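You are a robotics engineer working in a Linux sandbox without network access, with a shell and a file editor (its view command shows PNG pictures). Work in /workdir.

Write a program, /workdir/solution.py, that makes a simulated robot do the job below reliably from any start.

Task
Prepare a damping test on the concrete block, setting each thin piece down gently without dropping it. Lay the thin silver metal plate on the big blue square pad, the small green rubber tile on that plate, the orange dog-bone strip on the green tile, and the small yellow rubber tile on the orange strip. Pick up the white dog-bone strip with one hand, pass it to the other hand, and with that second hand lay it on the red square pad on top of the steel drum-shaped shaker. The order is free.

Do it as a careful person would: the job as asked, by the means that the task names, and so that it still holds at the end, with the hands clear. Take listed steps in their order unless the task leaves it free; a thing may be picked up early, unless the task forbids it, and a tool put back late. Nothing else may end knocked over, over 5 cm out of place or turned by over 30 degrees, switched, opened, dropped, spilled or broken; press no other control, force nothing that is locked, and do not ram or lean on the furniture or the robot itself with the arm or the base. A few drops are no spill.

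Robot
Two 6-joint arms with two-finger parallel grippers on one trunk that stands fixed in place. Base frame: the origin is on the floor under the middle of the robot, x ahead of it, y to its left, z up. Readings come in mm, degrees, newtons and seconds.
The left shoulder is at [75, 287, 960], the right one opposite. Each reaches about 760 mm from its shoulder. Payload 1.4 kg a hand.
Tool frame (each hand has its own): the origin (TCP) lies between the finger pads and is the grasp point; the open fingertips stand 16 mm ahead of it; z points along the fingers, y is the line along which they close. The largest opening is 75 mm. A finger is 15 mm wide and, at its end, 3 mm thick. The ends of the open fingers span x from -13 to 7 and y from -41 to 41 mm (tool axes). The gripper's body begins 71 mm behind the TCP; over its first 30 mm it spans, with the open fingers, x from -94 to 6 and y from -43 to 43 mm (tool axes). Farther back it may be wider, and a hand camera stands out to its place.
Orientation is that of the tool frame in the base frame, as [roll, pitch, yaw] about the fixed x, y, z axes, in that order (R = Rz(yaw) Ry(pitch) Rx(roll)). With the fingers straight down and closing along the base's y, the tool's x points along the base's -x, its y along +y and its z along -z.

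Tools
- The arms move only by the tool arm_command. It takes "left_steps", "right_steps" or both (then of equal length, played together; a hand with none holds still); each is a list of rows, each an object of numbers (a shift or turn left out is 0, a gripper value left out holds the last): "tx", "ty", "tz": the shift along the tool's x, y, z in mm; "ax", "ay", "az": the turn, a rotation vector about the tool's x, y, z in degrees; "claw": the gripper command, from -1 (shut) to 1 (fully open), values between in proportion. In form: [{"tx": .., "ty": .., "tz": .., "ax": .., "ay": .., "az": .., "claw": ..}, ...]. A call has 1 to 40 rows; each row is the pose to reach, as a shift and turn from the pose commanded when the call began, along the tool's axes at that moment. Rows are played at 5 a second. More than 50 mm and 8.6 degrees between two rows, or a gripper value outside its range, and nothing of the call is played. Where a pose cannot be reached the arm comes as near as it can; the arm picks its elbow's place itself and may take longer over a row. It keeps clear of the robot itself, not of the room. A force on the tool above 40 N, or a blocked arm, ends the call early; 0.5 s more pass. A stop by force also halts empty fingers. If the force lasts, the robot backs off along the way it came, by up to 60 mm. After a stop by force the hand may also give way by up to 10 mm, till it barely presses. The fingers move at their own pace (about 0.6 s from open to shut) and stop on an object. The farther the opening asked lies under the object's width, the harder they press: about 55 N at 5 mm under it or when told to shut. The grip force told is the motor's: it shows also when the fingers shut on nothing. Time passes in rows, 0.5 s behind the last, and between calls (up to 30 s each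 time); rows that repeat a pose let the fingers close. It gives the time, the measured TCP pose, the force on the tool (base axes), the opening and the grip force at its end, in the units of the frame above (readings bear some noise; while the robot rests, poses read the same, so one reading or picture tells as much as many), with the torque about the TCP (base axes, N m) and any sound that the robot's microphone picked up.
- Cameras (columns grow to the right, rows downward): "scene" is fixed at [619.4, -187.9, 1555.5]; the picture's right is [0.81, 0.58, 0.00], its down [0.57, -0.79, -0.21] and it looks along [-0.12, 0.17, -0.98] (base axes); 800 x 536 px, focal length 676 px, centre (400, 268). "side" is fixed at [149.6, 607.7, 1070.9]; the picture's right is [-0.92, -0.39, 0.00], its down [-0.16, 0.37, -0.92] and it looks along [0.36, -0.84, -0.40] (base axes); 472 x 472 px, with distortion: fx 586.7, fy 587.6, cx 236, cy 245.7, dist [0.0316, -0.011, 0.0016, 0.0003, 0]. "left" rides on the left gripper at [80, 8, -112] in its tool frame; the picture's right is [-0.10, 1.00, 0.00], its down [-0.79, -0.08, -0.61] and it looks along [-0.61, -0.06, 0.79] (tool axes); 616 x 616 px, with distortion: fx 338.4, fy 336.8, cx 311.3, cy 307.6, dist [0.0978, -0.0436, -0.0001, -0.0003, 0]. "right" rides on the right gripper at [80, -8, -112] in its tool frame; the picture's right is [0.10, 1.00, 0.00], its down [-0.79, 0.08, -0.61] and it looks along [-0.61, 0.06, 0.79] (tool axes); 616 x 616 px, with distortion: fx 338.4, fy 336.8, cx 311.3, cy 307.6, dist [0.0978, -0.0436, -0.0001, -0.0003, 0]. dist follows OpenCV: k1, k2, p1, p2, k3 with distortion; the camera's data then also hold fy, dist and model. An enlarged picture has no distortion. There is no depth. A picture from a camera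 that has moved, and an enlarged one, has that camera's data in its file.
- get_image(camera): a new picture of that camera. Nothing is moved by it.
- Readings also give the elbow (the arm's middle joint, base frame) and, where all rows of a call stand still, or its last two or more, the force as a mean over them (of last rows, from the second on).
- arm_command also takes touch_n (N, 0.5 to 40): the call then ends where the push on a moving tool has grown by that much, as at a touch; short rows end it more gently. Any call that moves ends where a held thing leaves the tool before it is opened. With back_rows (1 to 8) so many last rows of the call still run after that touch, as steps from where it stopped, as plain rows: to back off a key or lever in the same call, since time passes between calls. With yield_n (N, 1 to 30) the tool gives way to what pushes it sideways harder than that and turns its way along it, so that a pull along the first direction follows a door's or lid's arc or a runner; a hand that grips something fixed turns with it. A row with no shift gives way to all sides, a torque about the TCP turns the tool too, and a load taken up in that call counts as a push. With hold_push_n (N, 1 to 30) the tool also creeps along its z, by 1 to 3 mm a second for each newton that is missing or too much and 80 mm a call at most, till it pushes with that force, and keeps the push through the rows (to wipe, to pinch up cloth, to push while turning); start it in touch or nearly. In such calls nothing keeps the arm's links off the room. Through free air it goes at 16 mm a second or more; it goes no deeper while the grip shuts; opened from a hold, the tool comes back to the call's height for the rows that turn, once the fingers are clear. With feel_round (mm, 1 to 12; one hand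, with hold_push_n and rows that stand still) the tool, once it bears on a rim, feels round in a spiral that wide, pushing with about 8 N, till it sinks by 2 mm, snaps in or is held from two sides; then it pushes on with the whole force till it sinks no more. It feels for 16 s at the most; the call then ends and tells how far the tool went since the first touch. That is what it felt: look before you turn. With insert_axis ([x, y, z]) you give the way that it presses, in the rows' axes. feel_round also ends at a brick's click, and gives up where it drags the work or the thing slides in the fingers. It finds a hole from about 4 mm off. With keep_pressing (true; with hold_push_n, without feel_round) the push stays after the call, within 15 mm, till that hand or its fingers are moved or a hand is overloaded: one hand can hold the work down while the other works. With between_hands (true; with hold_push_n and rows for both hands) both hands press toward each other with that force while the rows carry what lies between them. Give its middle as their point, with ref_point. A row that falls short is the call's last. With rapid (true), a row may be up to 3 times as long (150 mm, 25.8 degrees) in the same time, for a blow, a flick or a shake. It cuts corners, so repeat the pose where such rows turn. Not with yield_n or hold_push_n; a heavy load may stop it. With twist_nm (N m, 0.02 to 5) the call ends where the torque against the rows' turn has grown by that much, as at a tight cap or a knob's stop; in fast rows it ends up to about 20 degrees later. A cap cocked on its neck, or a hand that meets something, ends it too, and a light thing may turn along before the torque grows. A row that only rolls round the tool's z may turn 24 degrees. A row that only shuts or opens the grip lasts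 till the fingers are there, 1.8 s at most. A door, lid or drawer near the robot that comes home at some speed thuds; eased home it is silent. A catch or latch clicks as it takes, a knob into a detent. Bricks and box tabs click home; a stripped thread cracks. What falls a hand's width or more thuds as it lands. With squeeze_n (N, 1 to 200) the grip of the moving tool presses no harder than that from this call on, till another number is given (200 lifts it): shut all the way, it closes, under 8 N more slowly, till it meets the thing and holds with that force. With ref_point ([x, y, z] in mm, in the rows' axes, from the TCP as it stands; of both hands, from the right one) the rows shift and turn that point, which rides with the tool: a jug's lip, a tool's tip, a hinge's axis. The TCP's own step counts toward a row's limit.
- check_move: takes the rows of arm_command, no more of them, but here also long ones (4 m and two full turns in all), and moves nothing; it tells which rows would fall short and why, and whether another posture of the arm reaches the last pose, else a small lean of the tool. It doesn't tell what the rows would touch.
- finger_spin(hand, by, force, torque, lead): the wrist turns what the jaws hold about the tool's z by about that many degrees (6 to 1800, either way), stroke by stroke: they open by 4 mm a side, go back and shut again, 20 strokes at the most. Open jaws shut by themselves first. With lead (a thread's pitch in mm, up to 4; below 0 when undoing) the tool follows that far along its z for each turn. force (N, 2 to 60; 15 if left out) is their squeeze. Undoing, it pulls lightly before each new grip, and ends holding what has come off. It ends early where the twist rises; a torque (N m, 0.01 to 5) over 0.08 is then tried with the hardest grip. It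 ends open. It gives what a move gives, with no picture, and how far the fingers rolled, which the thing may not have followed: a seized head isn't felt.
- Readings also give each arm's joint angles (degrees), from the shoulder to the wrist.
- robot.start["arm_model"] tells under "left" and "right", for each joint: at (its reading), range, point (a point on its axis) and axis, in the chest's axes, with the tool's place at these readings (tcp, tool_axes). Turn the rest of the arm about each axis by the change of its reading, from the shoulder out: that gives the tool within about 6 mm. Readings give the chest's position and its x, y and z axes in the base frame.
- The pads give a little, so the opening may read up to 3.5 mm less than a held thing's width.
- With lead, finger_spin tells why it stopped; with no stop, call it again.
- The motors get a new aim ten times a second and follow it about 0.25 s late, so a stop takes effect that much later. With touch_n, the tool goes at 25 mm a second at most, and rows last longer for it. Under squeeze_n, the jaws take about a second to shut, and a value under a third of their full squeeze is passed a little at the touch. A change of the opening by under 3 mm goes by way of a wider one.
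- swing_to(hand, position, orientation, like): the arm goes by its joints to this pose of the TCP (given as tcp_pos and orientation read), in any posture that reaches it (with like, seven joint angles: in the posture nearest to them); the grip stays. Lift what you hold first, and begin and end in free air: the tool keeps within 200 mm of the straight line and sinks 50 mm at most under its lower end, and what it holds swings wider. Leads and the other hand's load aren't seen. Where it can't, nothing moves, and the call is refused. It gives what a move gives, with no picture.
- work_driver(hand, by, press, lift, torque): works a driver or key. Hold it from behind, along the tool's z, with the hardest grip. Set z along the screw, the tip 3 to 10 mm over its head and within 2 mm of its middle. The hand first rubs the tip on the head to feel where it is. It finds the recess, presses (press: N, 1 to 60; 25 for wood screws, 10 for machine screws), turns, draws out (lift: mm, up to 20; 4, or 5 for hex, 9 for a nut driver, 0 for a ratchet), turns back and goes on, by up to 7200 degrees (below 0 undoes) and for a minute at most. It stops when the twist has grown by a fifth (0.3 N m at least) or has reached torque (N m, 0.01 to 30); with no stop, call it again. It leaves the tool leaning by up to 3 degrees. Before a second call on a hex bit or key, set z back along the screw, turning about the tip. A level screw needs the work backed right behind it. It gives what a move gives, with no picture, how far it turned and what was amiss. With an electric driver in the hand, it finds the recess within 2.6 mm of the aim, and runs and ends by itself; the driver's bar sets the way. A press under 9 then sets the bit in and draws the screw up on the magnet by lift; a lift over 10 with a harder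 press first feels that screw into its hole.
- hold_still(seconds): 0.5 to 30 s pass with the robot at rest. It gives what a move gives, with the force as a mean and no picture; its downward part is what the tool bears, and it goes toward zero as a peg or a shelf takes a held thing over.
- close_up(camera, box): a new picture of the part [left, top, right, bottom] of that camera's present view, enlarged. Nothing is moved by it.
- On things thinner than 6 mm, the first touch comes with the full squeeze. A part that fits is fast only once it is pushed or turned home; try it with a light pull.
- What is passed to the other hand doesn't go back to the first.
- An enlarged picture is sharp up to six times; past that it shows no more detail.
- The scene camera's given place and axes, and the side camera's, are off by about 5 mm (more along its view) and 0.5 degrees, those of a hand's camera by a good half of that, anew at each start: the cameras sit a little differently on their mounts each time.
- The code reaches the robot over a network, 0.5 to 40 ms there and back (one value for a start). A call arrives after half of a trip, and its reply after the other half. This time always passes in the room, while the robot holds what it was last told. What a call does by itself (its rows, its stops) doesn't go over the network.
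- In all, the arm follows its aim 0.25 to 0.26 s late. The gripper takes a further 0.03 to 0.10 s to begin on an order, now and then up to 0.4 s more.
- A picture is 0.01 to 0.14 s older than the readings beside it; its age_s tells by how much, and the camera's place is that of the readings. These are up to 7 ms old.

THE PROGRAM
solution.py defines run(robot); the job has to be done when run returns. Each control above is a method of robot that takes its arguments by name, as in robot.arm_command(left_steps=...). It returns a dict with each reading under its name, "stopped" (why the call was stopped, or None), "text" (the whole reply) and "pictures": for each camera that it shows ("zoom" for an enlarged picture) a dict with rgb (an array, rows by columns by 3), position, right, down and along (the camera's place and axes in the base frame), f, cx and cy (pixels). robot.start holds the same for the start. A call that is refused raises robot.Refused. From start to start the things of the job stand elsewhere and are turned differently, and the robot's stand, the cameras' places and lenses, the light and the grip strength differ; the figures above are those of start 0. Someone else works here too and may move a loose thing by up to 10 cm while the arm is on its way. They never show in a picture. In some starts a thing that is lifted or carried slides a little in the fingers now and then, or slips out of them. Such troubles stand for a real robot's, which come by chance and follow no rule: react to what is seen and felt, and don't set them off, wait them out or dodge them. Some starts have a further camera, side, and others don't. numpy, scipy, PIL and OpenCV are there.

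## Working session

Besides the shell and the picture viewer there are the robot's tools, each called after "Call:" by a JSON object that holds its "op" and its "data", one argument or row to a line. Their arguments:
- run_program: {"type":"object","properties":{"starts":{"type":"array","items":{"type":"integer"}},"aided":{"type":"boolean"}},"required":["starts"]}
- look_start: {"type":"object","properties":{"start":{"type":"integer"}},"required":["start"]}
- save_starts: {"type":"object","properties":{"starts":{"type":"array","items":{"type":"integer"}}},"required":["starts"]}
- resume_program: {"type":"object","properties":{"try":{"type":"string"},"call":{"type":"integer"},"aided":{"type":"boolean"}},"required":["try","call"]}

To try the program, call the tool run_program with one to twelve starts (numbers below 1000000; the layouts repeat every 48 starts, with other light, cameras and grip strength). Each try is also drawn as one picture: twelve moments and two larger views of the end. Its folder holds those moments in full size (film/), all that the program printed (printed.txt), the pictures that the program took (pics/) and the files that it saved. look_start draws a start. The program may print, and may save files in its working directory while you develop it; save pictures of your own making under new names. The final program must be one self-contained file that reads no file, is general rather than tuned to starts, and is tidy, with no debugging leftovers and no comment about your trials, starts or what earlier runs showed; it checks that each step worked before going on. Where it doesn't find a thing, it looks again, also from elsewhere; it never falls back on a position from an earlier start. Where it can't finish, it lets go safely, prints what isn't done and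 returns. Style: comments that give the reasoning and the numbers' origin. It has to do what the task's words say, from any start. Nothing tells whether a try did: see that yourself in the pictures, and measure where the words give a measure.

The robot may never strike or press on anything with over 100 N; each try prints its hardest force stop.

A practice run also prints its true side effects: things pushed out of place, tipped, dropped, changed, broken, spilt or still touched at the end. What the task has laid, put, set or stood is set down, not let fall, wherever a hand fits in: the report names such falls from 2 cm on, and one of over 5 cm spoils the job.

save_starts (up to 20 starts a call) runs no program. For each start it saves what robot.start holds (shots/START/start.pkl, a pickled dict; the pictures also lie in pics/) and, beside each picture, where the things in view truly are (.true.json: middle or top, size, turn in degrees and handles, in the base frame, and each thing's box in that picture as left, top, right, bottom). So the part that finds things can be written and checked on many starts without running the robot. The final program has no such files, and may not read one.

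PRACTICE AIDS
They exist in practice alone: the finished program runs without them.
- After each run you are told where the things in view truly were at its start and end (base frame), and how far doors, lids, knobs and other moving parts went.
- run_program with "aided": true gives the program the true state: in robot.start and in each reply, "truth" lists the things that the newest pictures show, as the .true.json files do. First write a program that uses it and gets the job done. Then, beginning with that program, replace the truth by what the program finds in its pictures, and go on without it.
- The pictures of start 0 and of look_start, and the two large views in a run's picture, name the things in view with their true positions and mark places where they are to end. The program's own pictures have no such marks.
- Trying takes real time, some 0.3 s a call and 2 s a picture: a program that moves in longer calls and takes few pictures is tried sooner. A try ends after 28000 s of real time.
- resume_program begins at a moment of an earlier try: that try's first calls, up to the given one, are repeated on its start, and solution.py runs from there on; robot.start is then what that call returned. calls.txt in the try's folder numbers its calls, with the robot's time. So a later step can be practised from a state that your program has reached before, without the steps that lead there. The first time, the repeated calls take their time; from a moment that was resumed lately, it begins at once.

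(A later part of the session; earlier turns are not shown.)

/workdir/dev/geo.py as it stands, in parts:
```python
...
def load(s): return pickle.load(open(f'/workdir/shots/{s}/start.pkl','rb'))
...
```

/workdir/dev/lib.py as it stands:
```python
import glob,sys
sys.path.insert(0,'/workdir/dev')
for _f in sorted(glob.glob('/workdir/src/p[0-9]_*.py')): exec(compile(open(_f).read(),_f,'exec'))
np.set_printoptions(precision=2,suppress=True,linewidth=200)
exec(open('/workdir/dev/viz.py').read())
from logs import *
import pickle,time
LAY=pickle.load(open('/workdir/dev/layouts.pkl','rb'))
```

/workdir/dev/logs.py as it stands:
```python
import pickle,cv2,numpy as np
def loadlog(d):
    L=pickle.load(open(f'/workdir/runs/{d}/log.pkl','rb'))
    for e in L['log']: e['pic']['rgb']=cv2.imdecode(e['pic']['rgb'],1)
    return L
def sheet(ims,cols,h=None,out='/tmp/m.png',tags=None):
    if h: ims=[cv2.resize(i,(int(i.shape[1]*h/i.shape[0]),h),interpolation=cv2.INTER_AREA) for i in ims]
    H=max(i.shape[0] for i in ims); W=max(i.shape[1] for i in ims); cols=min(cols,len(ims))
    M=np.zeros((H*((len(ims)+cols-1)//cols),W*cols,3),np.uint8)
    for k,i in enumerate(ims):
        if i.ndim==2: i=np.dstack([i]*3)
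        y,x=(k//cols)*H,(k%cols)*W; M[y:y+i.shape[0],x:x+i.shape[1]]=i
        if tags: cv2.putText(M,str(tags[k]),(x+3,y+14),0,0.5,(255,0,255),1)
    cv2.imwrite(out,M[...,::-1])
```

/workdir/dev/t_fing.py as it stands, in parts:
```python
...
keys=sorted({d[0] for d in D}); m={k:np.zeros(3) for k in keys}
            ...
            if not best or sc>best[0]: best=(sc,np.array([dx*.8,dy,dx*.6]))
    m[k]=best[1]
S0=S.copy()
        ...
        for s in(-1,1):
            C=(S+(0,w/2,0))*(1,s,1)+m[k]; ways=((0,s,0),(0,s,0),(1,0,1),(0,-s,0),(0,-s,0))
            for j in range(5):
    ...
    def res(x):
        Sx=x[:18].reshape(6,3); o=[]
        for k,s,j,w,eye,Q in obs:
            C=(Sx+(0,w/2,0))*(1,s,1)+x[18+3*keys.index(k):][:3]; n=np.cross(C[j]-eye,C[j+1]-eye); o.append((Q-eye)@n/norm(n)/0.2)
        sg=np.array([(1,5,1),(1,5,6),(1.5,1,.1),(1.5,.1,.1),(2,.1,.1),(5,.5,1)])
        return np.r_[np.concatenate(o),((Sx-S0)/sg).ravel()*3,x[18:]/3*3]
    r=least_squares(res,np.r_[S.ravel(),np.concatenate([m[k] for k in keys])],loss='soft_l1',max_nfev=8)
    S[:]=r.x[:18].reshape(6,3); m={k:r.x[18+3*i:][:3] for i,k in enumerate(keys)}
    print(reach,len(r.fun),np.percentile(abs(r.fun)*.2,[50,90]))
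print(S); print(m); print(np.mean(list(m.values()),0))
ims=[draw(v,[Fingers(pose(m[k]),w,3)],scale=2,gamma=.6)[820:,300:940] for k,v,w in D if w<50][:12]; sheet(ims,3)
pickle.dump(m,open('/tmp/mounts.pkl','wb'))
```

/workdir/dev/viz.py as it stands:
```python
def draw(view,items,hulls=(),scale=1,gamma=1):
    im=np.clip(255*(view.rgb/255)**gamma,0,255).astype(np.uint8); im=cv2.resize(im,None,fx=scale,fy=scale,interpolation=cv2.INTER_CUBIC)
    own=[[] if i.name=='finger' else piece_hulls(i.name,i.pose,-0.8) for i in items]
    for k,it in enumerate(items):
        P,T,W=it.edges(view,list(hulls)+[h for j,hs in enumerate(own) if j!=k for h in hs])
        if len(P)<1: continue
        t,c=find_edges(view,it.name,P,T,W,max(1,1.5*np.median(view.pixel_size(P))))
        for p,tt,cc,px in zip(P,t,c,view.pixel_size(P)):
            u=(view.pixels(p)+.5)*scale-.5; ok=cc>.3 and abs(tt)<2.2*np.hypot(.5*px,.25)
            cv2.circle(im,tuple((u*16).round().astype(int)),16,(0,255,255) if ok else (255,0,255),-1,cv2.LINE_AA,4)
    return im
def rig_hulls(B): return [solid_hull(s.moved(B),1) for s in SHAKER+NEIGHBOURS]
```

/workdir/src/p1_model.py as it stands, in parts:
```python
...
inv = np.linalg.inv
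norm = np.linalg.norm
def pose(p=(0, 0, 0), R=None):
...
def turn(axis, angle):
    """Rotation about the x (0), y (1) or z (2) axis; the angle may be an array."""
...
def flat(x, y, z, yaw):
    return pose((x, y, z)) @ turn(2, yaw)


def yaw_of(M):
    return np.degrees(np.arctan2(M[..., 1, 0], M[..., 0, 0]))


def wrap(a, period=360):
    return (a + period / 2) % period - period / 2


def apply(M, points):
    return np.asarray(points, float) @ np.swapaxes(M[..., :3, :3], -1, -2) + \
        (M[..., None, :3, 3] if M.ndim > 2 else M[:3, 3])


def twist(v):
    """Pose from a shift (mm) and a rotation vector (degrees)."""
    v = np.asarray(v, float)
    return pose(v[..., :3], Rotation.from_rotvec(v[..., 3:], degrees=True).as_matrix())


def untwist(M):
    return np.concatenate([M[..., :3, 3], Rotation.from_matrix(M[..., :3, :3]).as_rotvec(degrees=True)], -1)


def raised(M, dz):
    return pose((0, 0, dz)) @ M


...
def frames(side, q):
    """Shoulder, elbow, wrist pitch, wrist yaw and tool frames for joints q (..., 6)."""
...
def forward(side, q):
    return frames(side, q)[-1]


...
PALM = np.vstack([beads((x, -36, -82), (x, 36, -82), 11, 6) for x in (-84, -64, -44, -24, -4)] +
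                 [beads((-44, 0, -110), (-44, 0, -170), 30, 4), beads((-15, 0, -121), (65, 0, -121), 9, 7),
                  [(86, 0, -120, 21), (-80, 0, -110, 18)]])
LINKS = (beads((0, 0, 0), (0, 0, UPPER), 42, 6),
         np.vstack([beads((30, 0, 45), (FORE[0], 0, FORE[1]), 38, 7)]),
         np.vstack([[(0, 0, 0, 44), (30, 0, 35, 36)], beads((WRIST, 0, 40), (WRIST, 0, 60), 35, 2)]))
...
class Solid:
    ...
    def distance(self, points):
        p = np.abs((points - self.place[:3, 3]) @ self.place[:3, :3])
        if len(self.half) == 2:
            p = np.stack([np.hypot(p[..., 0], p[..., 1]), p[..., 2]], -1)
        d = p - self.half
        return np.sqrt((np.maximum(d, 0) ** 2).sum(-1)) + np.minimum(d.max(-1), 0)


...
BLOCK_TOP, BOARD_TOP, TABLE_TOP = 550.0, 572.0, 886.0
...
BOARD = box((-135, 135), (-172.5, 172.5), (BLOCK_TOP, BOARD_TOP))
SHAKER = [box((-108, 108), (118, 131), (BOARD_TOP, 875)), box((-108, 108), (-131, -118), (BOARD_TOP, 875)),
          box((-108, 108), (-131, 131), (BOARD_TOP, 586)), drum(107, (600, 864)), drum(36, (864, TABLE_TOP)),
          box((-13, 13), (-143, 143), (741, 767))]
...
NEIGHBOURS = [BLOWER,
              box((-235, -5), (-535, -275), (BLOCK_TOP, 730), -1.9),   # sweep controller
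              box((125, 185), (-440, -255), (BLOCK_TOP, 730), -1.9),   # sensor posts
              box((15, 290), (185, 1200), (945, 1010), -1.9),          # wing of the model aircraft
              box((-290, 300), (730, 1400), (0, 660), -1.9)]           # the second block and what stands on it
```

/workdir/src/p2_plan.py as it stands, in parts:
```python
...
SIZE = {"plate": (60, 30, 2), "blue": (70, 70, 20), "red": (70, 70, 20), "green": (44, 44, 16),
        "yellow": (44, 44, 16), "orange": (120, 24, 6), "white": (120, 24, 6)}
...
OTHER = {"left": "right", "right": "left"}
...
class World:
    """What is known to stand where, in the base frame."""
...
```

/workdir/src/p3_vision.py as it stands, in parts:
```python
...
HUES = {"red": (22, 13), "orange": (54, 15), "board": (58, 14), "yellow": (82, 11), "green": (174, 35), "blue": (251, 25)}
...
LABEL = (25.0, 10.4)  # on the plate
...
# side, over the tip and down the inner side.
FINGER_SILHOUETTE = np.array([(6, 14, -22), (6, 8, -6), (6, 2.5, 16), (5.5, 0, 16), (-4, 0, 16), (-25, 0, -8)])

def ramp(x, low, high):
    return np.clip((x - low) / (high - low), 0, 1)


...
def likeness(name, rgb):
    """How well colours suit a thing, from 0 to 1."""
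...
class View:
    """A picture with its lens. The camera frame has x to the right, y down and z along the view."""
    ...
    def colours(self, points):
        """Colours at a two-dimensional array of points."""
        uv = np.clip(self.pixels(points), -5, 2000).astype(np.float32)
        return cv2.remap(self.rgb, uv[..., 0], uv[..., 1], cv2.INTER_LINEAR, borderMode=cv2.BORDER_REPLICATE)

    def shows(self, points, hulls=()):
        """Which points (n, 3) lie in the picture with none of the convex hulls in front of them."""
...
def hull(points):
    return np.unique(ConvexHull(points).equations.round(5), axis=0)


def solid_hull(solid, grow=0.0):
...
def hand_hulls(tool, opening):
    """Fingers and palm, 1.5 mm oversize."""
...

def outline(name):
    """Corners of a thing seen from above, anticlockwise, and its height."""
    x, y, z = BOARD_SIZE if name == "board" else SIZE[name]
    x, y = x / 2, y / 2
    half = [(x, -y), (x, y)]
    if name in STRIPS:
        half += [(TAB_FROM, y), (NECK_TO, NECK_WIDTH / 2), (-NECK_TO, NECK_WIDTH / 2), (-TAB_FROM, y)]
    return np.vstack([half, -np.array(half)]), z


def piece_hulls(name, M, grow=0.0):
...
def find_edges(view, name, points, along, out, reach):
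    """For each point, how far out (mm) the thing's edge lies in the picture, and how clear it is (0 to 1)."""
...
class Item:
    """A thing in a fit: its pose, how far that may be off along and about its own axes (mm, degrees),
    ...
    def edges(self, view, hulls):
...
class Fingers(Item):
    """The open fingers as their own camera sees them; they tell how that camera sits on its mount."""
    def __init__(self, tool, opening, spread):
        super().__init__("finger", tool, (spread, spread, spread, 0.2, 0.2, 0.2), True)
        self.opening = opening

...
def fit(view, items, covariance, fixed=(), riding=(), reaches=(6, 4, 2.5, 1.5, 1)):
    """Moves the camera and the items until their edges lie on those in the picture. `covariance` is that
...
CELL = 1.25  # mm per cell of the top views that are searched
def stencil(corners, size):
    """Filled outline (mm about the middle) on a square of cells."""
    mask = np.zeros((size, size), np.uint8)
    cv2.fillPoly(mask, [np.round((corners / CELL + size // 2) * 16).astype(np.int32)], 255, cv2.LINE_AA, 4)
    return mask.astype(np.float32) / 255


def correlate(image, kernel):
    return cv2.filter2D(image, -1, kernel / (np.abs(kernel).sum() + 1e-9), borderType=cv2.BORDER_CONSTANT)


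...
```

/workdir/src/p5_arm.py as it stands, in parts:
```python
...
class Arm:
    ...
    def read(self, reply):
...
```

View /tmp/m.png

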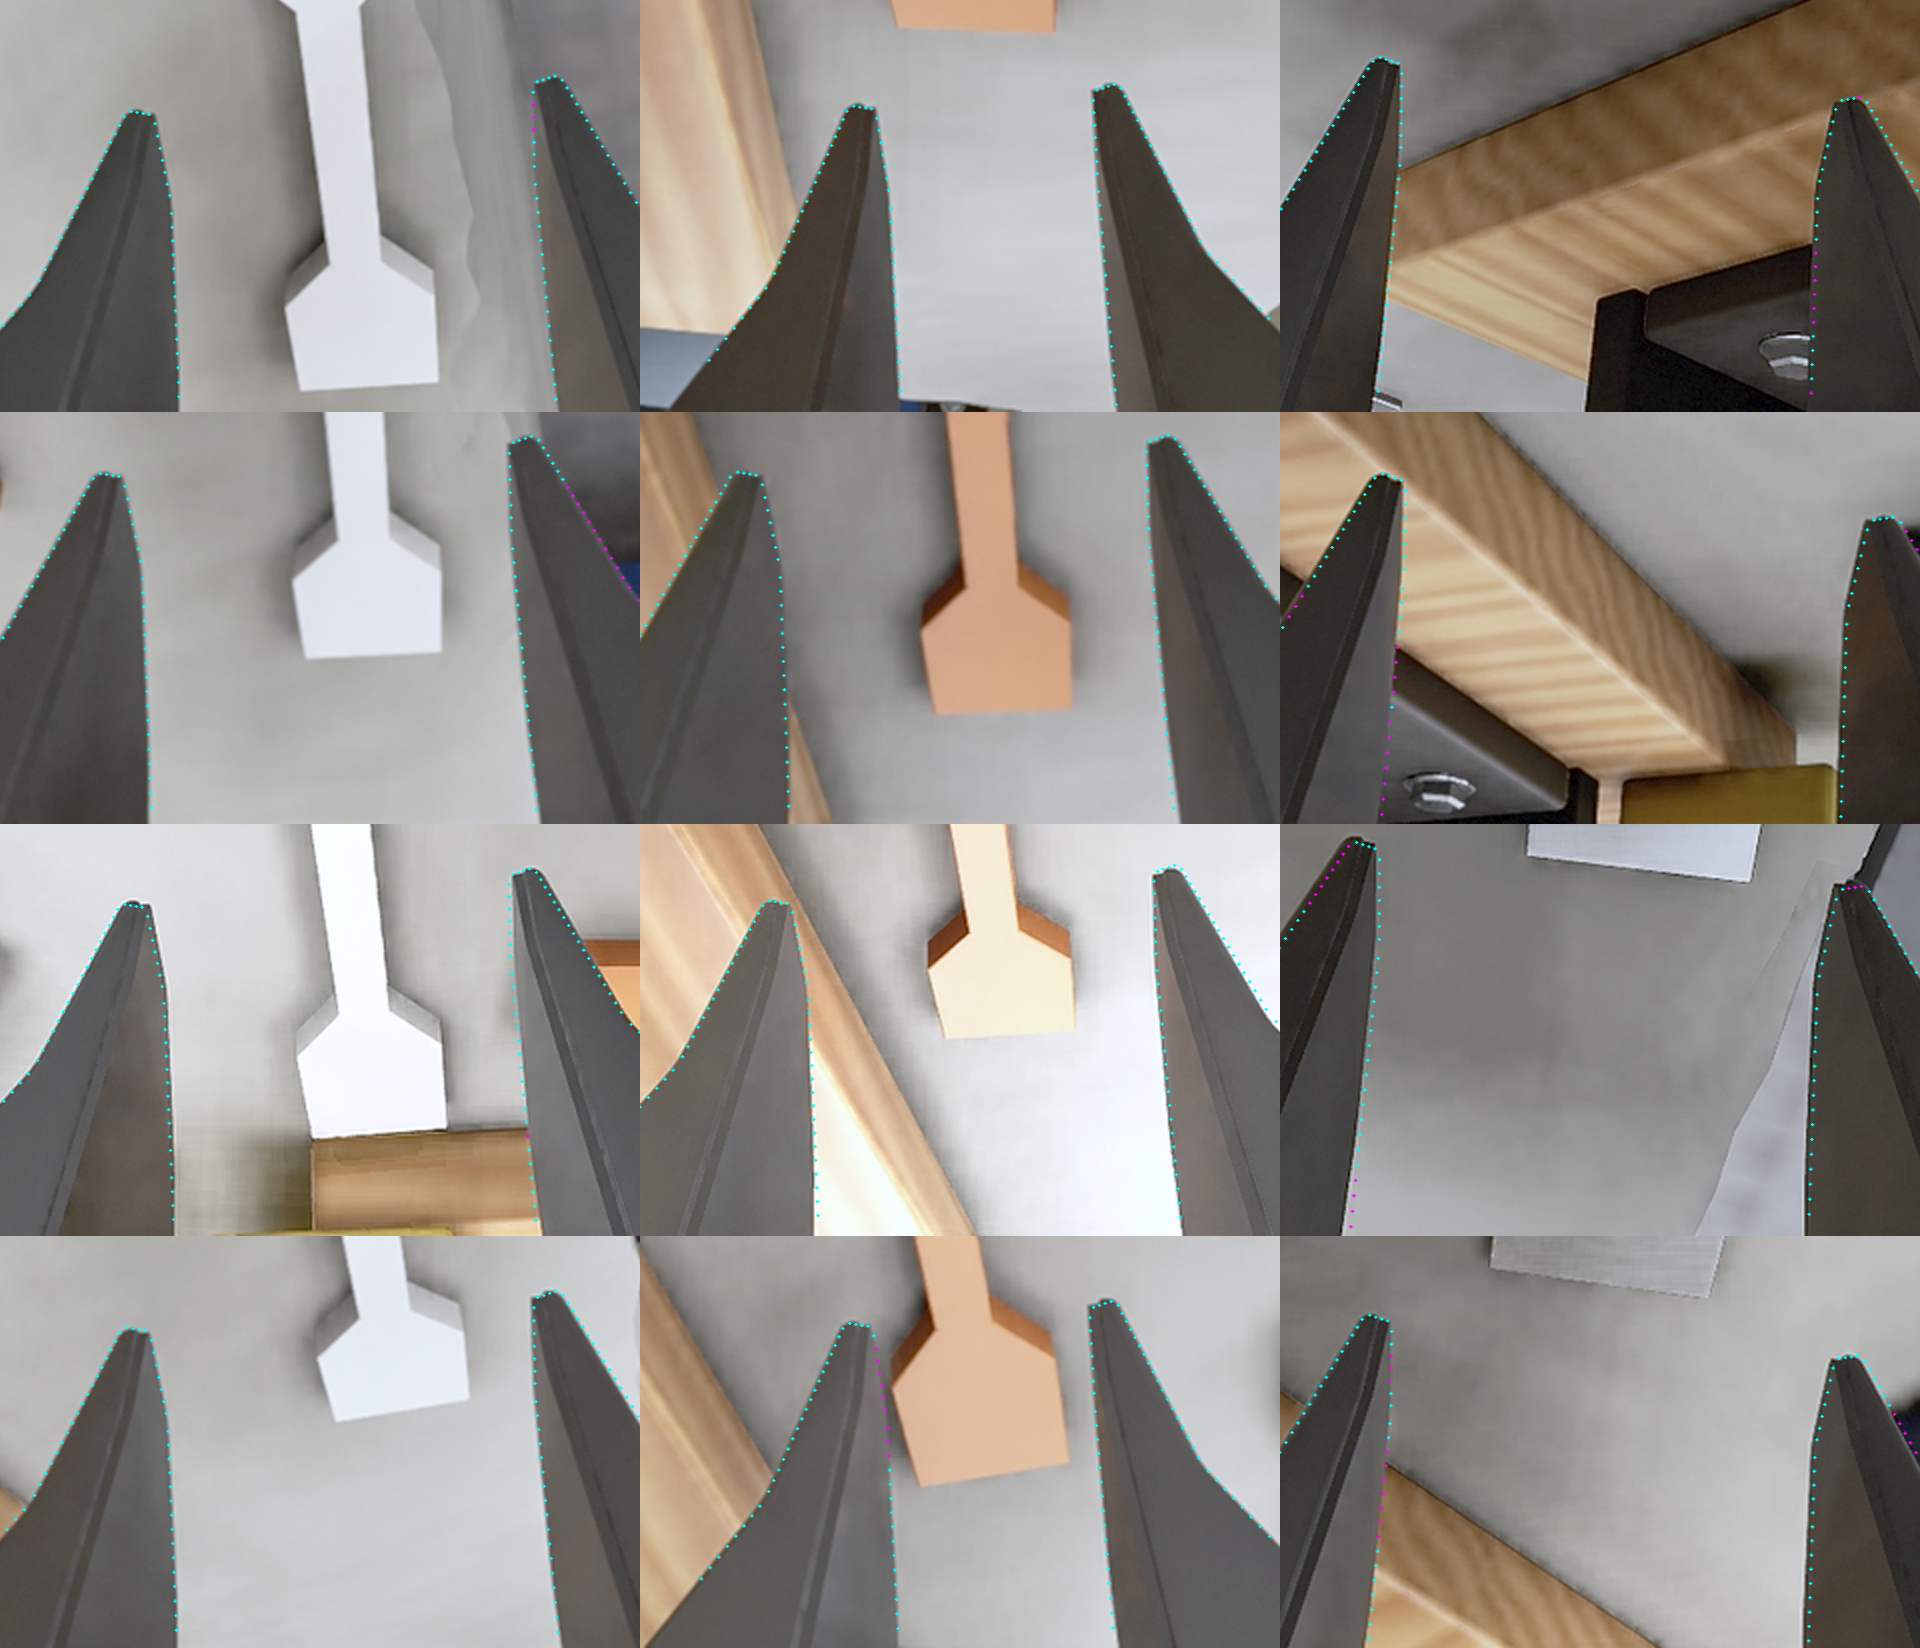

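```bash
cd /workdir/dev; python3 - <<'E'
s=open('t_fing.py').read()
s=s.replace("m[k]=best[1]","m[k]=np.r_[best[1],0,0,0]").replace("C=(S+(0,w/2,0))*(1,s,1)+m[k]","C=apply(twist(m[k]),(S+(0,w/2,0))*(1,s,1))")
s=s.replace("C=(Sx+(0,w/2,0))*(1,s,1)+x[18+3*keys.index(k):][:3]","C=apply(MM[keys.index(k)],(Sx+(0,w/2,0))*(1,s,1))").replace("o=[]\n","o=[]; MM=twist(x[18:].reshape(-1,6))\n")
s=s.replace("x[18:]/3*3]","(x[18:].reshape(-1,6)/(3,3,3,.4,.4,.4)).ravel()*3]").replace("r.x[18+3*i:][:3]","r.x[18+6*i:][:6]").replace("pose(m[k])","twist(m[k])").replace("max_nfev=8","max_nfev=20,x_scale='jac'")
s=s.replace("print(m);","[print(k,v) for k,v in m.items()];")
open('t_fing.py','w').write(s)
E
time python3 t_fing.py;  python3 t_hand.py 007_start0 007_start3 007_start7 007_start12 > /tmp/o.txt; grep -c none /tmp/o.txt
```

```text
4 2920 [0.21 1.5 ]
3 2999 [0.18 0.7 ]
2 2944 [0.17 0.53]
1.5 2898 [0.15 0.5 ]
1 2850 [0.15 0.48]
1 2850 [0.15 0.48]
0.7 2789 [0.14 0.45]
0.7 2784 [0.14 0.45]
[[  6.58  11.69 -21.99]
 [  5.48   7.77 -10.36]
 [  6.07   2.62  16.02]
 [  5.46   0.1   15.99]
 [ -5.46   0.06  15.99]
 [-25.68   0.13  -7.98]]
007_start0left [-2.79  0.8   0.2  -0.1  -0.    0.08]
007_start0right [-2.24  0.57  1.4  -0.01 -0.33 -0.13]
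007_start12left [-0.45  1.83 -0.52 -0.24  0.02 -0.72]
007_start12right [-3.48  0.06 -1.67 -0.27  0.2  -0.22]
007_start3left [ 2.53 -1.03  0.91 -0.07 -0.05  0.03]
007_start3right [ 2.04  1.64 -6.39 -0.33 -0.03 -0.52]
007_start7left [-3.69  0.53  7.97 -0.19 -0.05  0.31]
007_start7right [ 4.46 -1.81 -2.95 -0.19  0.08 -0.14]
[-0.45  0.32 -0.13 -0.18 -0.02 -0.16]
0
real	2m29.543s
user	2m33.517s
sys	0m0.521s
```

```bash
cd /workdir; python3 - <<'E'
s=open('src/p3_vision.py').read()
s=s.replace("np.array([(6, 14, -22), (6, 8, -6), (6, 2.5, 16), (5.5, 0, 16), (-4, 0, 16), (-25, 0, -8)])","np.array([(6.6, 11.7, -22), (5.5, 7.8, -10.4), (6.1, 2.6, 16), (5.5, 0.1, 16), (-5.5, 0.1, 16), (-25.7, 0.1, -8)])")
s=s.replace("(spread, spread, spread, 0.2, 0.2, 0.2)","(spread, spread, spread, 0.4, 0.4, 0.4)")
open('src/p3_vision.py','w').write(s)
E
cd dev; cat > t_fing2.py <<'E'
from lib import *
m=pickle.load(open('/tmp/mounts.pkl','rb'))
for run in ['007_start0','007_start3','007_start7','007_start12']:
    for e in sorted(loadlog(run)['log'][1:],key=lambda e:e['cam']):
        if '110' in e['tag']: continue
        v=View(e['pic']); a=e['arms'][e['cam']]; v.camera=inv(a['reading'])@v.camera
        it=Fingers(np.eye(4),a['opening'],5); fit(v,[it],np.eye(6)*1e-6,reaches=(8,6,4,2.5,1.5,1,.7))
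        P,T,W=it.edges(v,[]); t,c=find_edges(v,'finger',P,T,W,1); inner=W[:,1]*P[:,1]<0; ok=c>.5
        print(run[4:],e['cam'],f"{e['tag']:9s}",e['zoom']*1,a['opening'],untwist(it.pose).round(1),'%.2f'%it.support,'in %.2f out %.2f'%(np.median(t[inner&ok]),np.median(t[~inner&ok])))
E
python3 t_fing2.py
```

```text
start0 left tips      1 75.0 [-3.2  0.8  0.1 -0.1 -0.   0.2] 0.73 in 0.01 out 0.01
start0 left white45   0 37.0 [-2.8  0.9 -0.4  0.   0.   0.1] 0.98 in -0.03 out -0.05
start0 left white45   1 37.0 [-2.9  0.9  0.2 -0.   0.1  0.1] 0.94 in 0.00 out -0.00
start0 left orange45  0 21.2 [-2.6  0.8 -1.1 -0.1  0.  -0. ] 0.94 in -0.11 out -0.07
start0 left orange45  1 21.2 [-2.9  0.7  0.3 -0.1  0.1  0.1] 1.00 in 0.02 out -0.00
start0 left yellow45  0 57.1 [-2.1  0.8 -0.6 -0.2  0.   0.1] 0.66 in -0.04 out -0.03
start0 left yellow45  1 57.1 [-2.   0.8 -0.1 -0.1  0.   0.2] 0.74 in -0.01 out -0.01
start0 right tips      1 75.0 [-2.6  0.8  1.7  0.1 -0.  -0. ] 0.75 in 0.03 out 0.01
start0 right plate45   0 43.1 [-2.6  0.4  1.2  0.1  0.1  0.1] 0.75 in -0.01 out -0.03
start0 right plate45   1 43.1 [-2.6  0.3  1.5  0.1  0.1  0.1] 0.80 in 0.03 out 0.03
start0 right green45   0 56.9 [-2.   0.8  0.9  0.1  0.  -0.1] 0.98 in 0.01 out -0.02
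start0 right green45   1 56.9 [-1.7  0.8  1.6  0.1  0.1 -0. ] 0.98 in 0.02 out 0.02
start0 right red45     0 56.9 [-1.8  0.7  1.   0.1  0.  -0. ] 0.62 in 0.02 out -0.01
start0 right red45     1 56.9 [-1.5 -0.3  1.9  0.1  0.1 -0. ] 0.64 in 0.02 out -0.00
start3 left tips      1 75.0 [ 2.6 -1.   1.  -0.  -0.1  0. ] 0.78 in 0.01 out 0.01
start3 left white45   0 37.1 [ 2.8 -0.9 -0.2  0.  -0.   0. ] 0.85 in -0.04 out -0.11
start3 left white45   1 37.1 [ 2.4 -1.2  1.  -0.  -0.   0. ] 0.85 in -0.00 out -0.02
start3 left orange45  0 37.1 [ 2.4 -1.1  0.2 -0.2  0.   0. ] 1.00 in -0.08 out -0.03
start3 left orange45  1 37.1 [ 2.2 -0.9  1.  -0.2  0.   0. ] 0.99 in -0.00 out -0.00
start3 left yellow45  0 56.9 [ 3.2 -1.2 -0.6 -0.2 -0.   0.1] 0.63 in -0.09 out -0.06
start3 left yellow45  1 56.9 [ 3.3 -1.3 -0.1 -0.1  0.   0. ] 0.64 in -0.01 out -0.01
start3 right tips      1 75.0 [ 2.2  4.2  3.5 -0.   0.   0. ] 0.40 in 0.02 out 0.01
start3 right plate45   0 43.0 [ 1.9  1.5 -6.7 -0.1 -0.1 -0.1] 0.75 in -0.01 out -0.02
start3 right plate45   1 43.0 [ 1.9  1.4 -6.2  0.   0.  -0. ] 0.77 in 0.00 out 0.02
start3 right green45   0 57.2 [ 1.9  1.9 -6.3 -0.2  0.  -0. ] 0.84 in -0.02 out -0.02
start3 right green45   1 57.2 [ 2.   1.9 -5.9 -0.1  0.  -0. ] 0.89 in 0.02 out 0.02
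start3 right red45     0 57.2 [ 1.9  2.  -6.6 -0.1  0.   0. ] 0.58 in -0.04 out -0.05
start3 right red45     1 57.2 [ 1.7  2.  -5.6 -0.  -0.   0. ] 0.58 in -0.04 out 0.02
start7 left tips      1 74.9 [-4.   0.4  7.5 -0.2 -0.1  0.2] 0.75 in 0.02 out 0.01
start7 left white45   0 37.0 [-3.3  0.7  7.2 -0.3  0.   0.1] 0.98 in 0.00 out -0.05
start7 left white45   1 37.0 [-3.6  0.7  7.9 -0.3  0.1  0.1] 0.97 in 0.04 out 0.01
start7 left orange45  0 37.0 [-3.6  0.3  6.6 -0.2  0.   0.1] 0.97 in -0.00 out -0.06
start7 left orange45  1 37.0 [-3.8  0.3  7.6 -0.2  0.   0.1] 0.98 in 0.03 out 0.00
start7 left yellow45  0 57.0 [-2.8  0.6  6.9 -0.2 -0.   0.1] 0.76 in -0.02 out -0.04
start7 left yellow45  1 57.0 [-2.9  0.5  7.4 -0.2  0.   0.1] 0.76 in 0.00 out 0.01
start7 right tips      1 74.9 [ 2.8 -0.6 -0.5  0.  -0.   0.1] 0.59 in 0.00 out 0.04
start7 right plate45   0 42.9 [ 4.7 -1.9 -2.9 -0.   0.1  0. ] 0.98 in 0.00 out -0.02
start7 right plate45   1 42.9 [ 4.7 -2.2 -2.5  0.   0.1  0. ] 1.00 in 0.01 out 0.02
start7 right green45   0 57.0 [ 4.2 -1.7 -2.9  0.   0.1  0. ] 0.99 in 0.01 out -0.01
start7 right green45   1 57.0 [ 4.1 -1.7 -2.5  0.   0.1  0.1] 0.98 in 0.02 out 0.02
start7 right red45     0 57.0 [ 4.2 -1.4 -3.3 -0.   0.   0. ] 0.64 in 0.00 out -0.01
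start7 right red45     1 57.0 [ 4.3 -1.4 -2.6 -0.   0.   0.1] 0.66 in 0.02 out 0.00
start12 left tips      1 75.0 [-1.2  2.4  0.2  0.2 -0.  -0.3] 0.72 in 0.01 out 0.01
start12 left white45   0 37.1 [-0.5  1.9 -1.3 -0.1  0.  -0. ] 0.92 in -0.05 out -0.06
start12 left white45   1 37.1 [-0.8  1.9 -0.3  0.   0.1 -0.2] 0.97 in -0.00 out 0.01
start12 left orange45  0 20.8 [ 0.   1.9 -1.6 -0.1  0.1 -0.2] 0.92 in -0.09 out -0.02
start12 left orange45  1 20.8 [-0.2  1.9 -0.8 -0.1  0.1 -0.2] 0.91 in -0.01 out -0.01
start12 left yellow45  0 56.8 [-0.5  2.  -0.7 -0.   0.  -0.1] 0.62 in -0.03 out -0.03
start12 left yellow45  1 56.8 [-0.3  1.9 -0.6  0.   0.1 -0.1] 0.65 in 0.02 out -0.01
start12 right tips      1 74.8 [-3.5  0.3 -1.7 -0.1  0.   0.1] 0.76 in 0.03 out 0.01
start12 right plate45   0 43.2 [-4.   0.2 -1.6 -0.1  0.1  0. ] 0.88 in -0.01 out -0.03
start12 right plate45   1 43.2 [-4.2 -0.2 -0.9 -0.1  0.2  0.1] 0.84 in 0.02 out -0.01
start12 right green45   0 56.9 [-3.5  0.5 -2.2 -0.1  0.1  0.1] 0.95 in -0.01 out -0.03
start12 right green45   1 56.9 [-3.5  0.6 -1.8 -0.1  0.2  0.1] 0.92 in 0.02 out 0.01
start12 right red45     0 56.9 [-3.2  0.1 -2.1 -0.1  0.1  0.1] 0.82 in -0.02 out -0.02
start12 right red45     1 56.9 [-3.2 -0.2 -1.9 -0.1  0.2  0.1] 0.83 in 0.02 out 0.02
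```

```bash
cd /workdir/dev; cat > t_err.py <<'E'
from lib import *
from scipy.optimize import least_squares
m=pickle.load(open('/tmp/mounts.pkl','rb')); H=pickle.load(open('/tmp/hand.pkl','rb'))
for key in m:
    D=[h for h in H if h[0]+h[1]==key and not (h[9] and h[2]!='tips')]; side=D[0][1]; Mm=twist(np.r_[m[key][:3],0,0,0])
    def err(x,h):
        cam_in_tool=inv(h[6]@Mm)@h[7]
        pred=pose(x[6:9])@forward(side,h[3]+x[:6])@twist(np.r_[0,0,0,x[9:12]])
        return untwist(inv(pred@cam_in_tool)@h[7]),untwist(inv(pred)@h[6]@Mm)
    def res(x): return np.r_[np.concatenate([np.linalg.solve(np.linalg.cholesky(h[8]+np.diag([.5,.5,.5,.1,.1,.1])**2),err(x,h)[0]) for h in D]),x[:6]/3,x[6:9]/2,x[9:]/.3]
    r=least_squares(res,np.zeros(12)); print(key,r.x,'chi2/n %.1f'%((r.fun**2).sum()/(6*len(D)-6)))
    for h in D: print('   ',f'{h[2]:10s}',err(r.x,h)[1].round(1))
E
python3 t_err.py
```

```text
007_start0left [ 0.47  0.59 -0.98  2.3  -0.56 -0.38  4.29  1.25  0.77  0.22 -0.03  0.01] chi2/n 1.4
    tips       [ 1.7  2.7  1.7  0.2 -0.5 -0. ]
    white110   [-0.3 -1.4  0.2 -0.1  0.   0.1]
    white45    [-0.8 -1.5 -0.5 -0.3  0.1  0.1]
    orange110  [-1.3  1.   1.3  0.1  0.2 -0.2]
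    orange45   [-0.9  1.5  0.4  0.3  0.1 -0.2]
    yellow110  [ 2.1 -0.3 -1.2  0.  -0.1  0.1]
    yellow45   [ 0.1  0.4 -0.4  0.2  0.1  0.1]
007_start0right [-0.21  0.91 -1.49  4.09 -0.74 -0.68  9.22  3.57  0.73 -0.2  -0.67  0.02] chi2/n 4.7
    tips       [ 1.8  0.4  2.7  0.1 -0.6 -0.1]
    plate110   [ 4.  -2.1 -2.7 -1.9 -0.9  0.7]
    plate45    [ 1.5  0.4 -3.  -1.5 -0.4  0.4]
    green110   [-0.3 -1.9  0.8  0.2  0.1  0. ]
    green45    [-0.2 -2.6  0.9 -0.1  0.2  0.1]
    red45      [ 2.9  0.5 -1.4 -0.6 -0.4 -0.3]
007_start12left [-1.11  0.66 -0.27  1.16  3.62  2.59  4.32 -3.63  4.71  0.38 -0.27  0.09] chi2/n 1.8
    tips       [ 2.3  0.8  0.7  0.3 -0.5  0.1]
    white110   [ 1.  -0.5  0.3  0.6 -0.  -0. ]
    white45    [ 0.1 -1.4  0.3  0.4  0.1  0.1]
    orange110  [ 0.1  1.6  0.8  0.3  0.1 -0.1]
    orange45   [-0.9  0.9 -0.4  0.1  0.1 -0.1]
    yellow110  [-0.6  1.1  0.4 -0.2  0.1 -0.2]
    yellow45   [-0.3 -0.2  0.5 -0.5  0.2  0.1]
007_start12right [-0.01  0.9  -1.31  1.3  -0.43 -3.21 -0.57  0.2   2.95 -0.19 -0.35  0.  ] chi2/n 3.8
    tips       [ 4.4  5.   2.   0.2 -0.6  0.2]
    plate110   [-0.2  1.2 -2.8  0.3  0.4  0.1]
    plate45    [-1.2  0.3 -1.7  0.8 -0.6 -0. ]
    green110   [ 0.7 -1.7  2.   0.1  0.  -0.1]
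    green45    [ 1.  -2.2  2.   0.1 -0.  -0.1]
    red45      [ 2.1  2.6 -2.4 -0.6 -0.8 -0.2]
007_start3left [ 0.45  0.06  0.41 -1.07 -0.66 -1.11 -2.72  0.89  4.57  0.21 -0.54 -0.01] chi2/n 1.3
    tips       [ 1.3 -1.3 -2.8 -0.1 -0.2  0. ]
    white110   [ 0.6 -1.1  1.1  0.3 -0.2  0.1]
    white45    [ 0.1 -0.9  0.2  0.6 -0.   0.2]
    orange110  [-0.   1.6  1.1  0.2 -0.  -0.1]
    orange45   [-0.4  1.   0.4  0.1 -0.  -0. ]
    yellow110  [-0.5  0.2 -0.1 -0.1  0.1 -0.2]
    yellow45   [-0.1  0.3  0.1 -0.3  0.1 -0.1]
007_start3right [-0.02  0.77 -1.03 -0.58 -0.34  0.92 -6.   -1.77  3.71  0.01  0.12 -0.13] chi2/n 3.6
    tips       [ 2.8  3.9 -1.9  0.3 -0.4  0.1]
    plate110   [ 0.1  0.5 -3.   0.5  0.3 -0.2]
    plate45    [-1.  -0.1 -2.2  0.4  0.3 -0.2]
    green110   [ 0.1 -0.4  1.7  0.1 -0.1  0.2]
    green45    [-0.1 -0.3  2.2  0.2 -0.   0.1]
    red45      [ 3.3  4.4 -2.6  0.6 -0.6 -0.2]
007_start7left [ 0.52  0.54 -0.54 -0.34 -1.33  0.44 -2.97  1.83  3.3   0.03  0.21 -0.25] chi2/n 0.9
    tips       [ 1.9 -3.1 -2.3 -0.3 -0.3 -0.2]
    white110   [-1.2 -0.2  0.1 -0.   0.2  0.1]
    white45    [-0.8  0.5 -0.3  0.1  0.3  0.2]
    orange110  [ 0.1 -0.2  0.  -0.3  0.1  0. ]
    orange45   [ 0.   1.   0.4  0.3  0.  -0.1]
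    yellow110  [ 0.7  0.8 -0.8  0.1  0.  -0.2]
    yellow45   [-0.1  0.5  0.1  0.1  0.2 -0.1]
007_start7right [ 0.36 -0.52  0.65 -2.58 -1.31 -0.41 -7.07  0.48  2.28 -0.01 -0.41  0.14] chi2/n 5.1
    tips       [-0.2  2.9  0.3 -0.2 -0.2  0.1]
    plate110   [-2.1 -1.6 -2.1 -0.1  0.4 -0.2]
    plate45    [-1.8 -1.3 -1.9 -0.5  0.8 -0.2]
    green110   [ 0.9 -0.3  1.1  0.6  0.3 -0. ]
    green45    [ 2.4 -1.1  1.9  0.5  0.4  0.1]
    red45      [ 3.6  2.9 -4.2  0.3 -0.8 -0.3]
```

```bash
cd /workdir; python3 - <<'E'
s=open('src/p3_vision.py').read()
a=s.index("def correlate(image, kernel):")
s=s[:a]+'''def unit_sum(kernel):
    return kernel / (np.abs(kernel).sum() + 1e-9)


def orientation_field(image, floor):
    """Edge directions as doubled angles in two channels, so that the sign of an edge does not count."""
    x, y = cv2.Sobel(image, cv2.CV_32F, 1, 0), cv2.Sobel(image, cv2.CV_32F, 0, 1)
    return np.stack([x * x - y * y, 2 * x * y]) / (x * x + y * y + floor ** 2)


def search(view, name, middle, reach, yaws, hulls, allowed=None, count=3):
    """Likely (score, pose), best first, of a piece lying at the height of `middle` and within `reach` of it."""
    corners, height = outline(name)
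    size = 2 * int((norm(corners[0]) + 22) / CELL) + 1
    ticks = np.arange(-int(reach / CELL) - size // 2, int(reach / CELL) + size // 2 + 1) * CELL
    grid = np.stack([*np.meshgrid(ticks, ticks), np.full((len(ticks),) * 2, height)], -1) + middle
    seen = view.shows(grid[::3, ::3].reshape(-1, 3) + (0, 0, 1), hulls).reshape(grid[::3, ::3].shape[:2])
    seen = cv2.resize(seen.astype(np.float32), grid.shape[:2], interpolation=cv2.INTER_LINEAR)
    if not seen.any():
        return []
    rgb = view.colours(grid)
    like = likeness(name, rgb) * ramp(rgb.max(-1), 15, 30)
    bright = cv2.GaussianBlur(np.log(rgb.mean(-1) + 15), (0, 0), 0.7)
    if name == "white":
        # White is at least a quarter brighter than the concrete, and narrower than 32 mm.
        like *= ramp(cv2.morphologyEx(bright, cv2.MORPH_TOPHAT, np.ones((26, 26), np.uint8)), 0.06, 0.2)
    layers = [(like - 0.35) * seen]
    if name == "plate":
        # The plate mirrors anything, so it is known by its edges, its label and the dark text on that.
        text = ramp(cv2.morphologyEx(bright, cv2.MORPH_BLACKHAT, np.ones((5, 5), np.uint8)), 0.04, 0.22)
        layers = [text * like * seen] + [cv2.GaussianBlur(f * seen, (0, 0), 0.9) for f in orientation_field(bright, 0.1)]
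    # The flanks that face the camera show as if the underside lay shifted towards it.
    sight = view.camera[:3, 3] - middle
    shift = np.clip(sight[:2] * height / max(sight[2], 30), -18, 18) * (name in HUES)
    best, best_yaw = np.full(seen.shape, -9, np.float32), np.zeros(seen.shape, np.float32)
    for yaw in yaws:
        R = turn(2, yaw)[:2, :2].T
        inside = np.max([stencil(corners @ R + k * shift, size) for k in (0, 0.5, 1)], 0)
        ring = cv2.dilate(inside, np.ones((9, 9), np.uint8)) - inside
        kernels = [unit_sum(inside) - unit_sum(ring)]
        if name == "plate":
            label = stencil(np.sign(corners) * LABEL / 2 @ R, size)
            rims = [orientation_field(shape, 2.0) for shape in (inside, label)]
            rims = [rim / np.hypot(*rim).sum() for rim in rims]
            kernels = [0.7 * (unit_sum(label) - unit_sum(inside - label)), *(0.8 * rims[0] + 0.2 * rims[1])]
        score = sum(cv2.filter2D(a, -1, k, borderType=cv2.BORDER_CONSTANT) for a, k in zip(layers, kernels))
        best_yaw[score > best], best = yaw, np.maximum(score, best)
    best[np.abs(grid[..., :2] - middle[:2]).max(-1) > reach] = -9
    if allowed is not None:
        best[~allowed(grid - (0, 0, height))] = -9
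    found = []
    for _ in range(count):
        i, j = np.unravel_index(best.argmax(), best.shape)
        if best[i, j] < max([0.2] + [0.6 * s for s, _ in found]):
            break
        found.append((float(best[i, j]), flat(*grid[i, j, :2], middle[2], best_yaw[i, j])))
        best[max(i - 12, 0):i + 13, max(j - 12, 0):j + 13] = -9
    return found


def symmetry(name):
    return 90 if SIZE[name][0] == SIZE[name][1] else 180


def recognise(view, name, middle, reach, yaws, hulls, allowed=None):
    """The best find of a search whose edges bear it out, as an Item with a `quality`, or None."""
    best = None
    for score, M in search(view, name, middle, reach, yaws, hulls, allowed):
        item = Item(name, M, (6, 6, 0, 0, 0, 8))
        # The camera may give a little here, since its height and tilt are not yet known for sure.
        trial = copy.copy(view)
        fit(trial, [item], np.diag([1, 1, 5, 1.2, 1.2, 0.1]) ** 2, hulls, reaches=(5, 3, 1.5, 1))
        item.pose = M @ flat(*untwist(inv(view.camera @ inv(trial.camera) @ M) @ item.pose)[[0, 1]] * 0, 0, wrap(yaw_of(item.pose) - yaw_of(M)))
        item.score = score
        item.quality = score * item.support
        if best is None or item.quality > best.quality:
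            best = item
    return best


def find_bench(view, hulls):
    """Bench frame and red pad from a view from above, or None. The pad marks the shaker's axis;
    the wooden board and the black side plates give the heading. The robot faces the bench's front."""
    red = recognise(view, "red", np.array([600, 0, TABLE_TOP]), 420, np.arange(0, 90, 10), hulls)
    if red is None or red.quality < 0.25:
        return None
    fit(view, [red], np.eye(6) * 1e-4, hulls, reaches=(4, 2, 1))
    x, y = (a.ravel() for a in np.meshgrid(np.arange(-165, 166, 6.0), np.arange(-201, 202, 6.0)))
    rim = (np.abs(x) > 110) | (np.abs(y) > 133)
    around = np.c_[x[rim], y[rim], np.full(rim.sum(), BOARD_TOP + 0.5)]
    plates = np.array([(x, y, 876) for x in range(-104, 105, 4) for y in (-124.5, 124.5)], float)
    board = [solid_hull(BOARD)]
    best = (-np.inf, None)
    for yaw in np.arange(-80, 80, 1.5):
        bench = flat(*red.pose[:2, 3], 0, yaw)
        local = copy.copy(view)
        local.camera = inv(bench) @ view.camera
        hiding = [solid_hull(s) for s in SHAKER + NEIGHBOURS] + [h @ bench for h in hulls]
        P = around[local.shows(around, hiding)]
        if len(P) > 20:
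            beyond = local.camera[:3, 3] + (P - local.camera[:3, 3]) * 1.05
            expected = ~local.shows(beyond, board)
            wood = likeness("board", local.colours(P[None])[0])
            dark = ramp(local.colours(plates[None])[0].mean(-1), 110, 70) * local.shows(plates)
            score = np.minimum(wood, expected).sum() / (np.maximum(wood, expected).sum() + 1) + 0.5 * dark.mean()
            best = max(best, (score, yaw))
    return (flat(*red.pose[:2, 3], 0, best[1]), red.pose, best[0]) if best[0] > 0.4 else None
'''
s=s.replace('''def outline(name):''','''def arm_hulls(side, q, opening):
    """A whole arm as seen by another camera, 6 mm oversize."""
    F = frames(side, q)
    rays = np.array([(x, y, z) for x in (-1, 0, 1) for y in (-1, 0, 1) for z in (-1, 0, 1) if x or y or z], float)
    rays /= norm(rays, axis=1)[:, None]
    parts = list(zip(F, LINKS)) + [(F[4], PALM[-13:-9]), (F[4], PALM[-9:-1])]
    return [h - (0, 0, 0, 4) for h in hand_hulls(F[4], opening)] + \\
        [hull(apply(M, (s[:, None, :3] + (s[:, None, 3:] + 6) * rays).reshape(-1, 3))) for M, s in parts]


def outline(name):''')
open('src/p3_vision.py','w').write(s)
E
sed -i '1i import copy\n' src/p1_model.py
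cat > dev/t_scene.py <<'E'
from lib import *
import geo
ims=[];tags=[]
for s in (range(60) if len(sys.argv)<2 else map(int,sys.argv[1:])):
    st=geo.load(s); B,P=LAY[s%48]; v=View(st['pictures']['scene']); t0=time.time()
    class R: start=st
    ah=[h for side in OTHER for h in arm_hulls(side,Arm(R,side).q,75)]
    f=find_bench(v,ah)
    if f is None: print(s,'NO BENCH'); continue
    b=f[0]; line=f'{s:2d} b{f[2]:.2f} '+str(untwist(inv(B)@b)[[0,1,5]].round(0)); t1=time.time()
    hulls=ah+rig_hulls(b); w=World(b,{}); items=[Item('red',f[1],(5,5,0,0,0,5)),Item('board',raised(b,550),(5,5,0,0,0,2))]
    for n in('blue','green','yellow','orange','white','plate'):
        z=572 if n=='yellow' else 550
        def allowed(g): return (w.block.distance(g)<12)&((w.board.distance(g)<8) if n=='yellow' else (w.board.distance(g)>3))
        hs=hulls+([] if n=='yellow' else [solid_hull(w.board,2)])+[h for i in items[2:] for h in piece_hulls(i.name,i.pose,1)]
        it=recognise(v,n,apply(b,(0,0,z)),200 if n=='yellow' else 340,np.arange(0,symmetry(n),7.5),hs,allowed)
        if it is None: line+=f' | {n[:2]} ----------------'; continue
        e=norm(it.pose[:2,3]-P[n][:2,3]); ey=wrap(yaw_of(it.pose)-yaw_of(P[n]),symmetry(n))
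        line+=f' | {n[:2]} {it.score:.2f} {it.support:.1f} {it.seen:.1f} {e:3.0f}{"!" if e>20 or abs(ey)>8 else " "}'
        if it.quality>.25: items.append(it)
    print(line,'%.1f %.1f'%(t1-t0,time.time()-t1),flush=True)
    ims.append(draw(v,items,hulls)); tags.append(s)
sheet(ims[:9],3,440,tags=tags)
E
cd dev; (python3 t_scene.py $(seq 0 29) > /tmp/a.txt &  python3 t_scene.py $(seq 30 59) > /tmp/b.txt; wait); cat /tmp/a.txt /tmp/b.txt
```

```text
Still running in the background as job /tmp/bash_jobs.1000/45d69c86156e (pid 2543).
```

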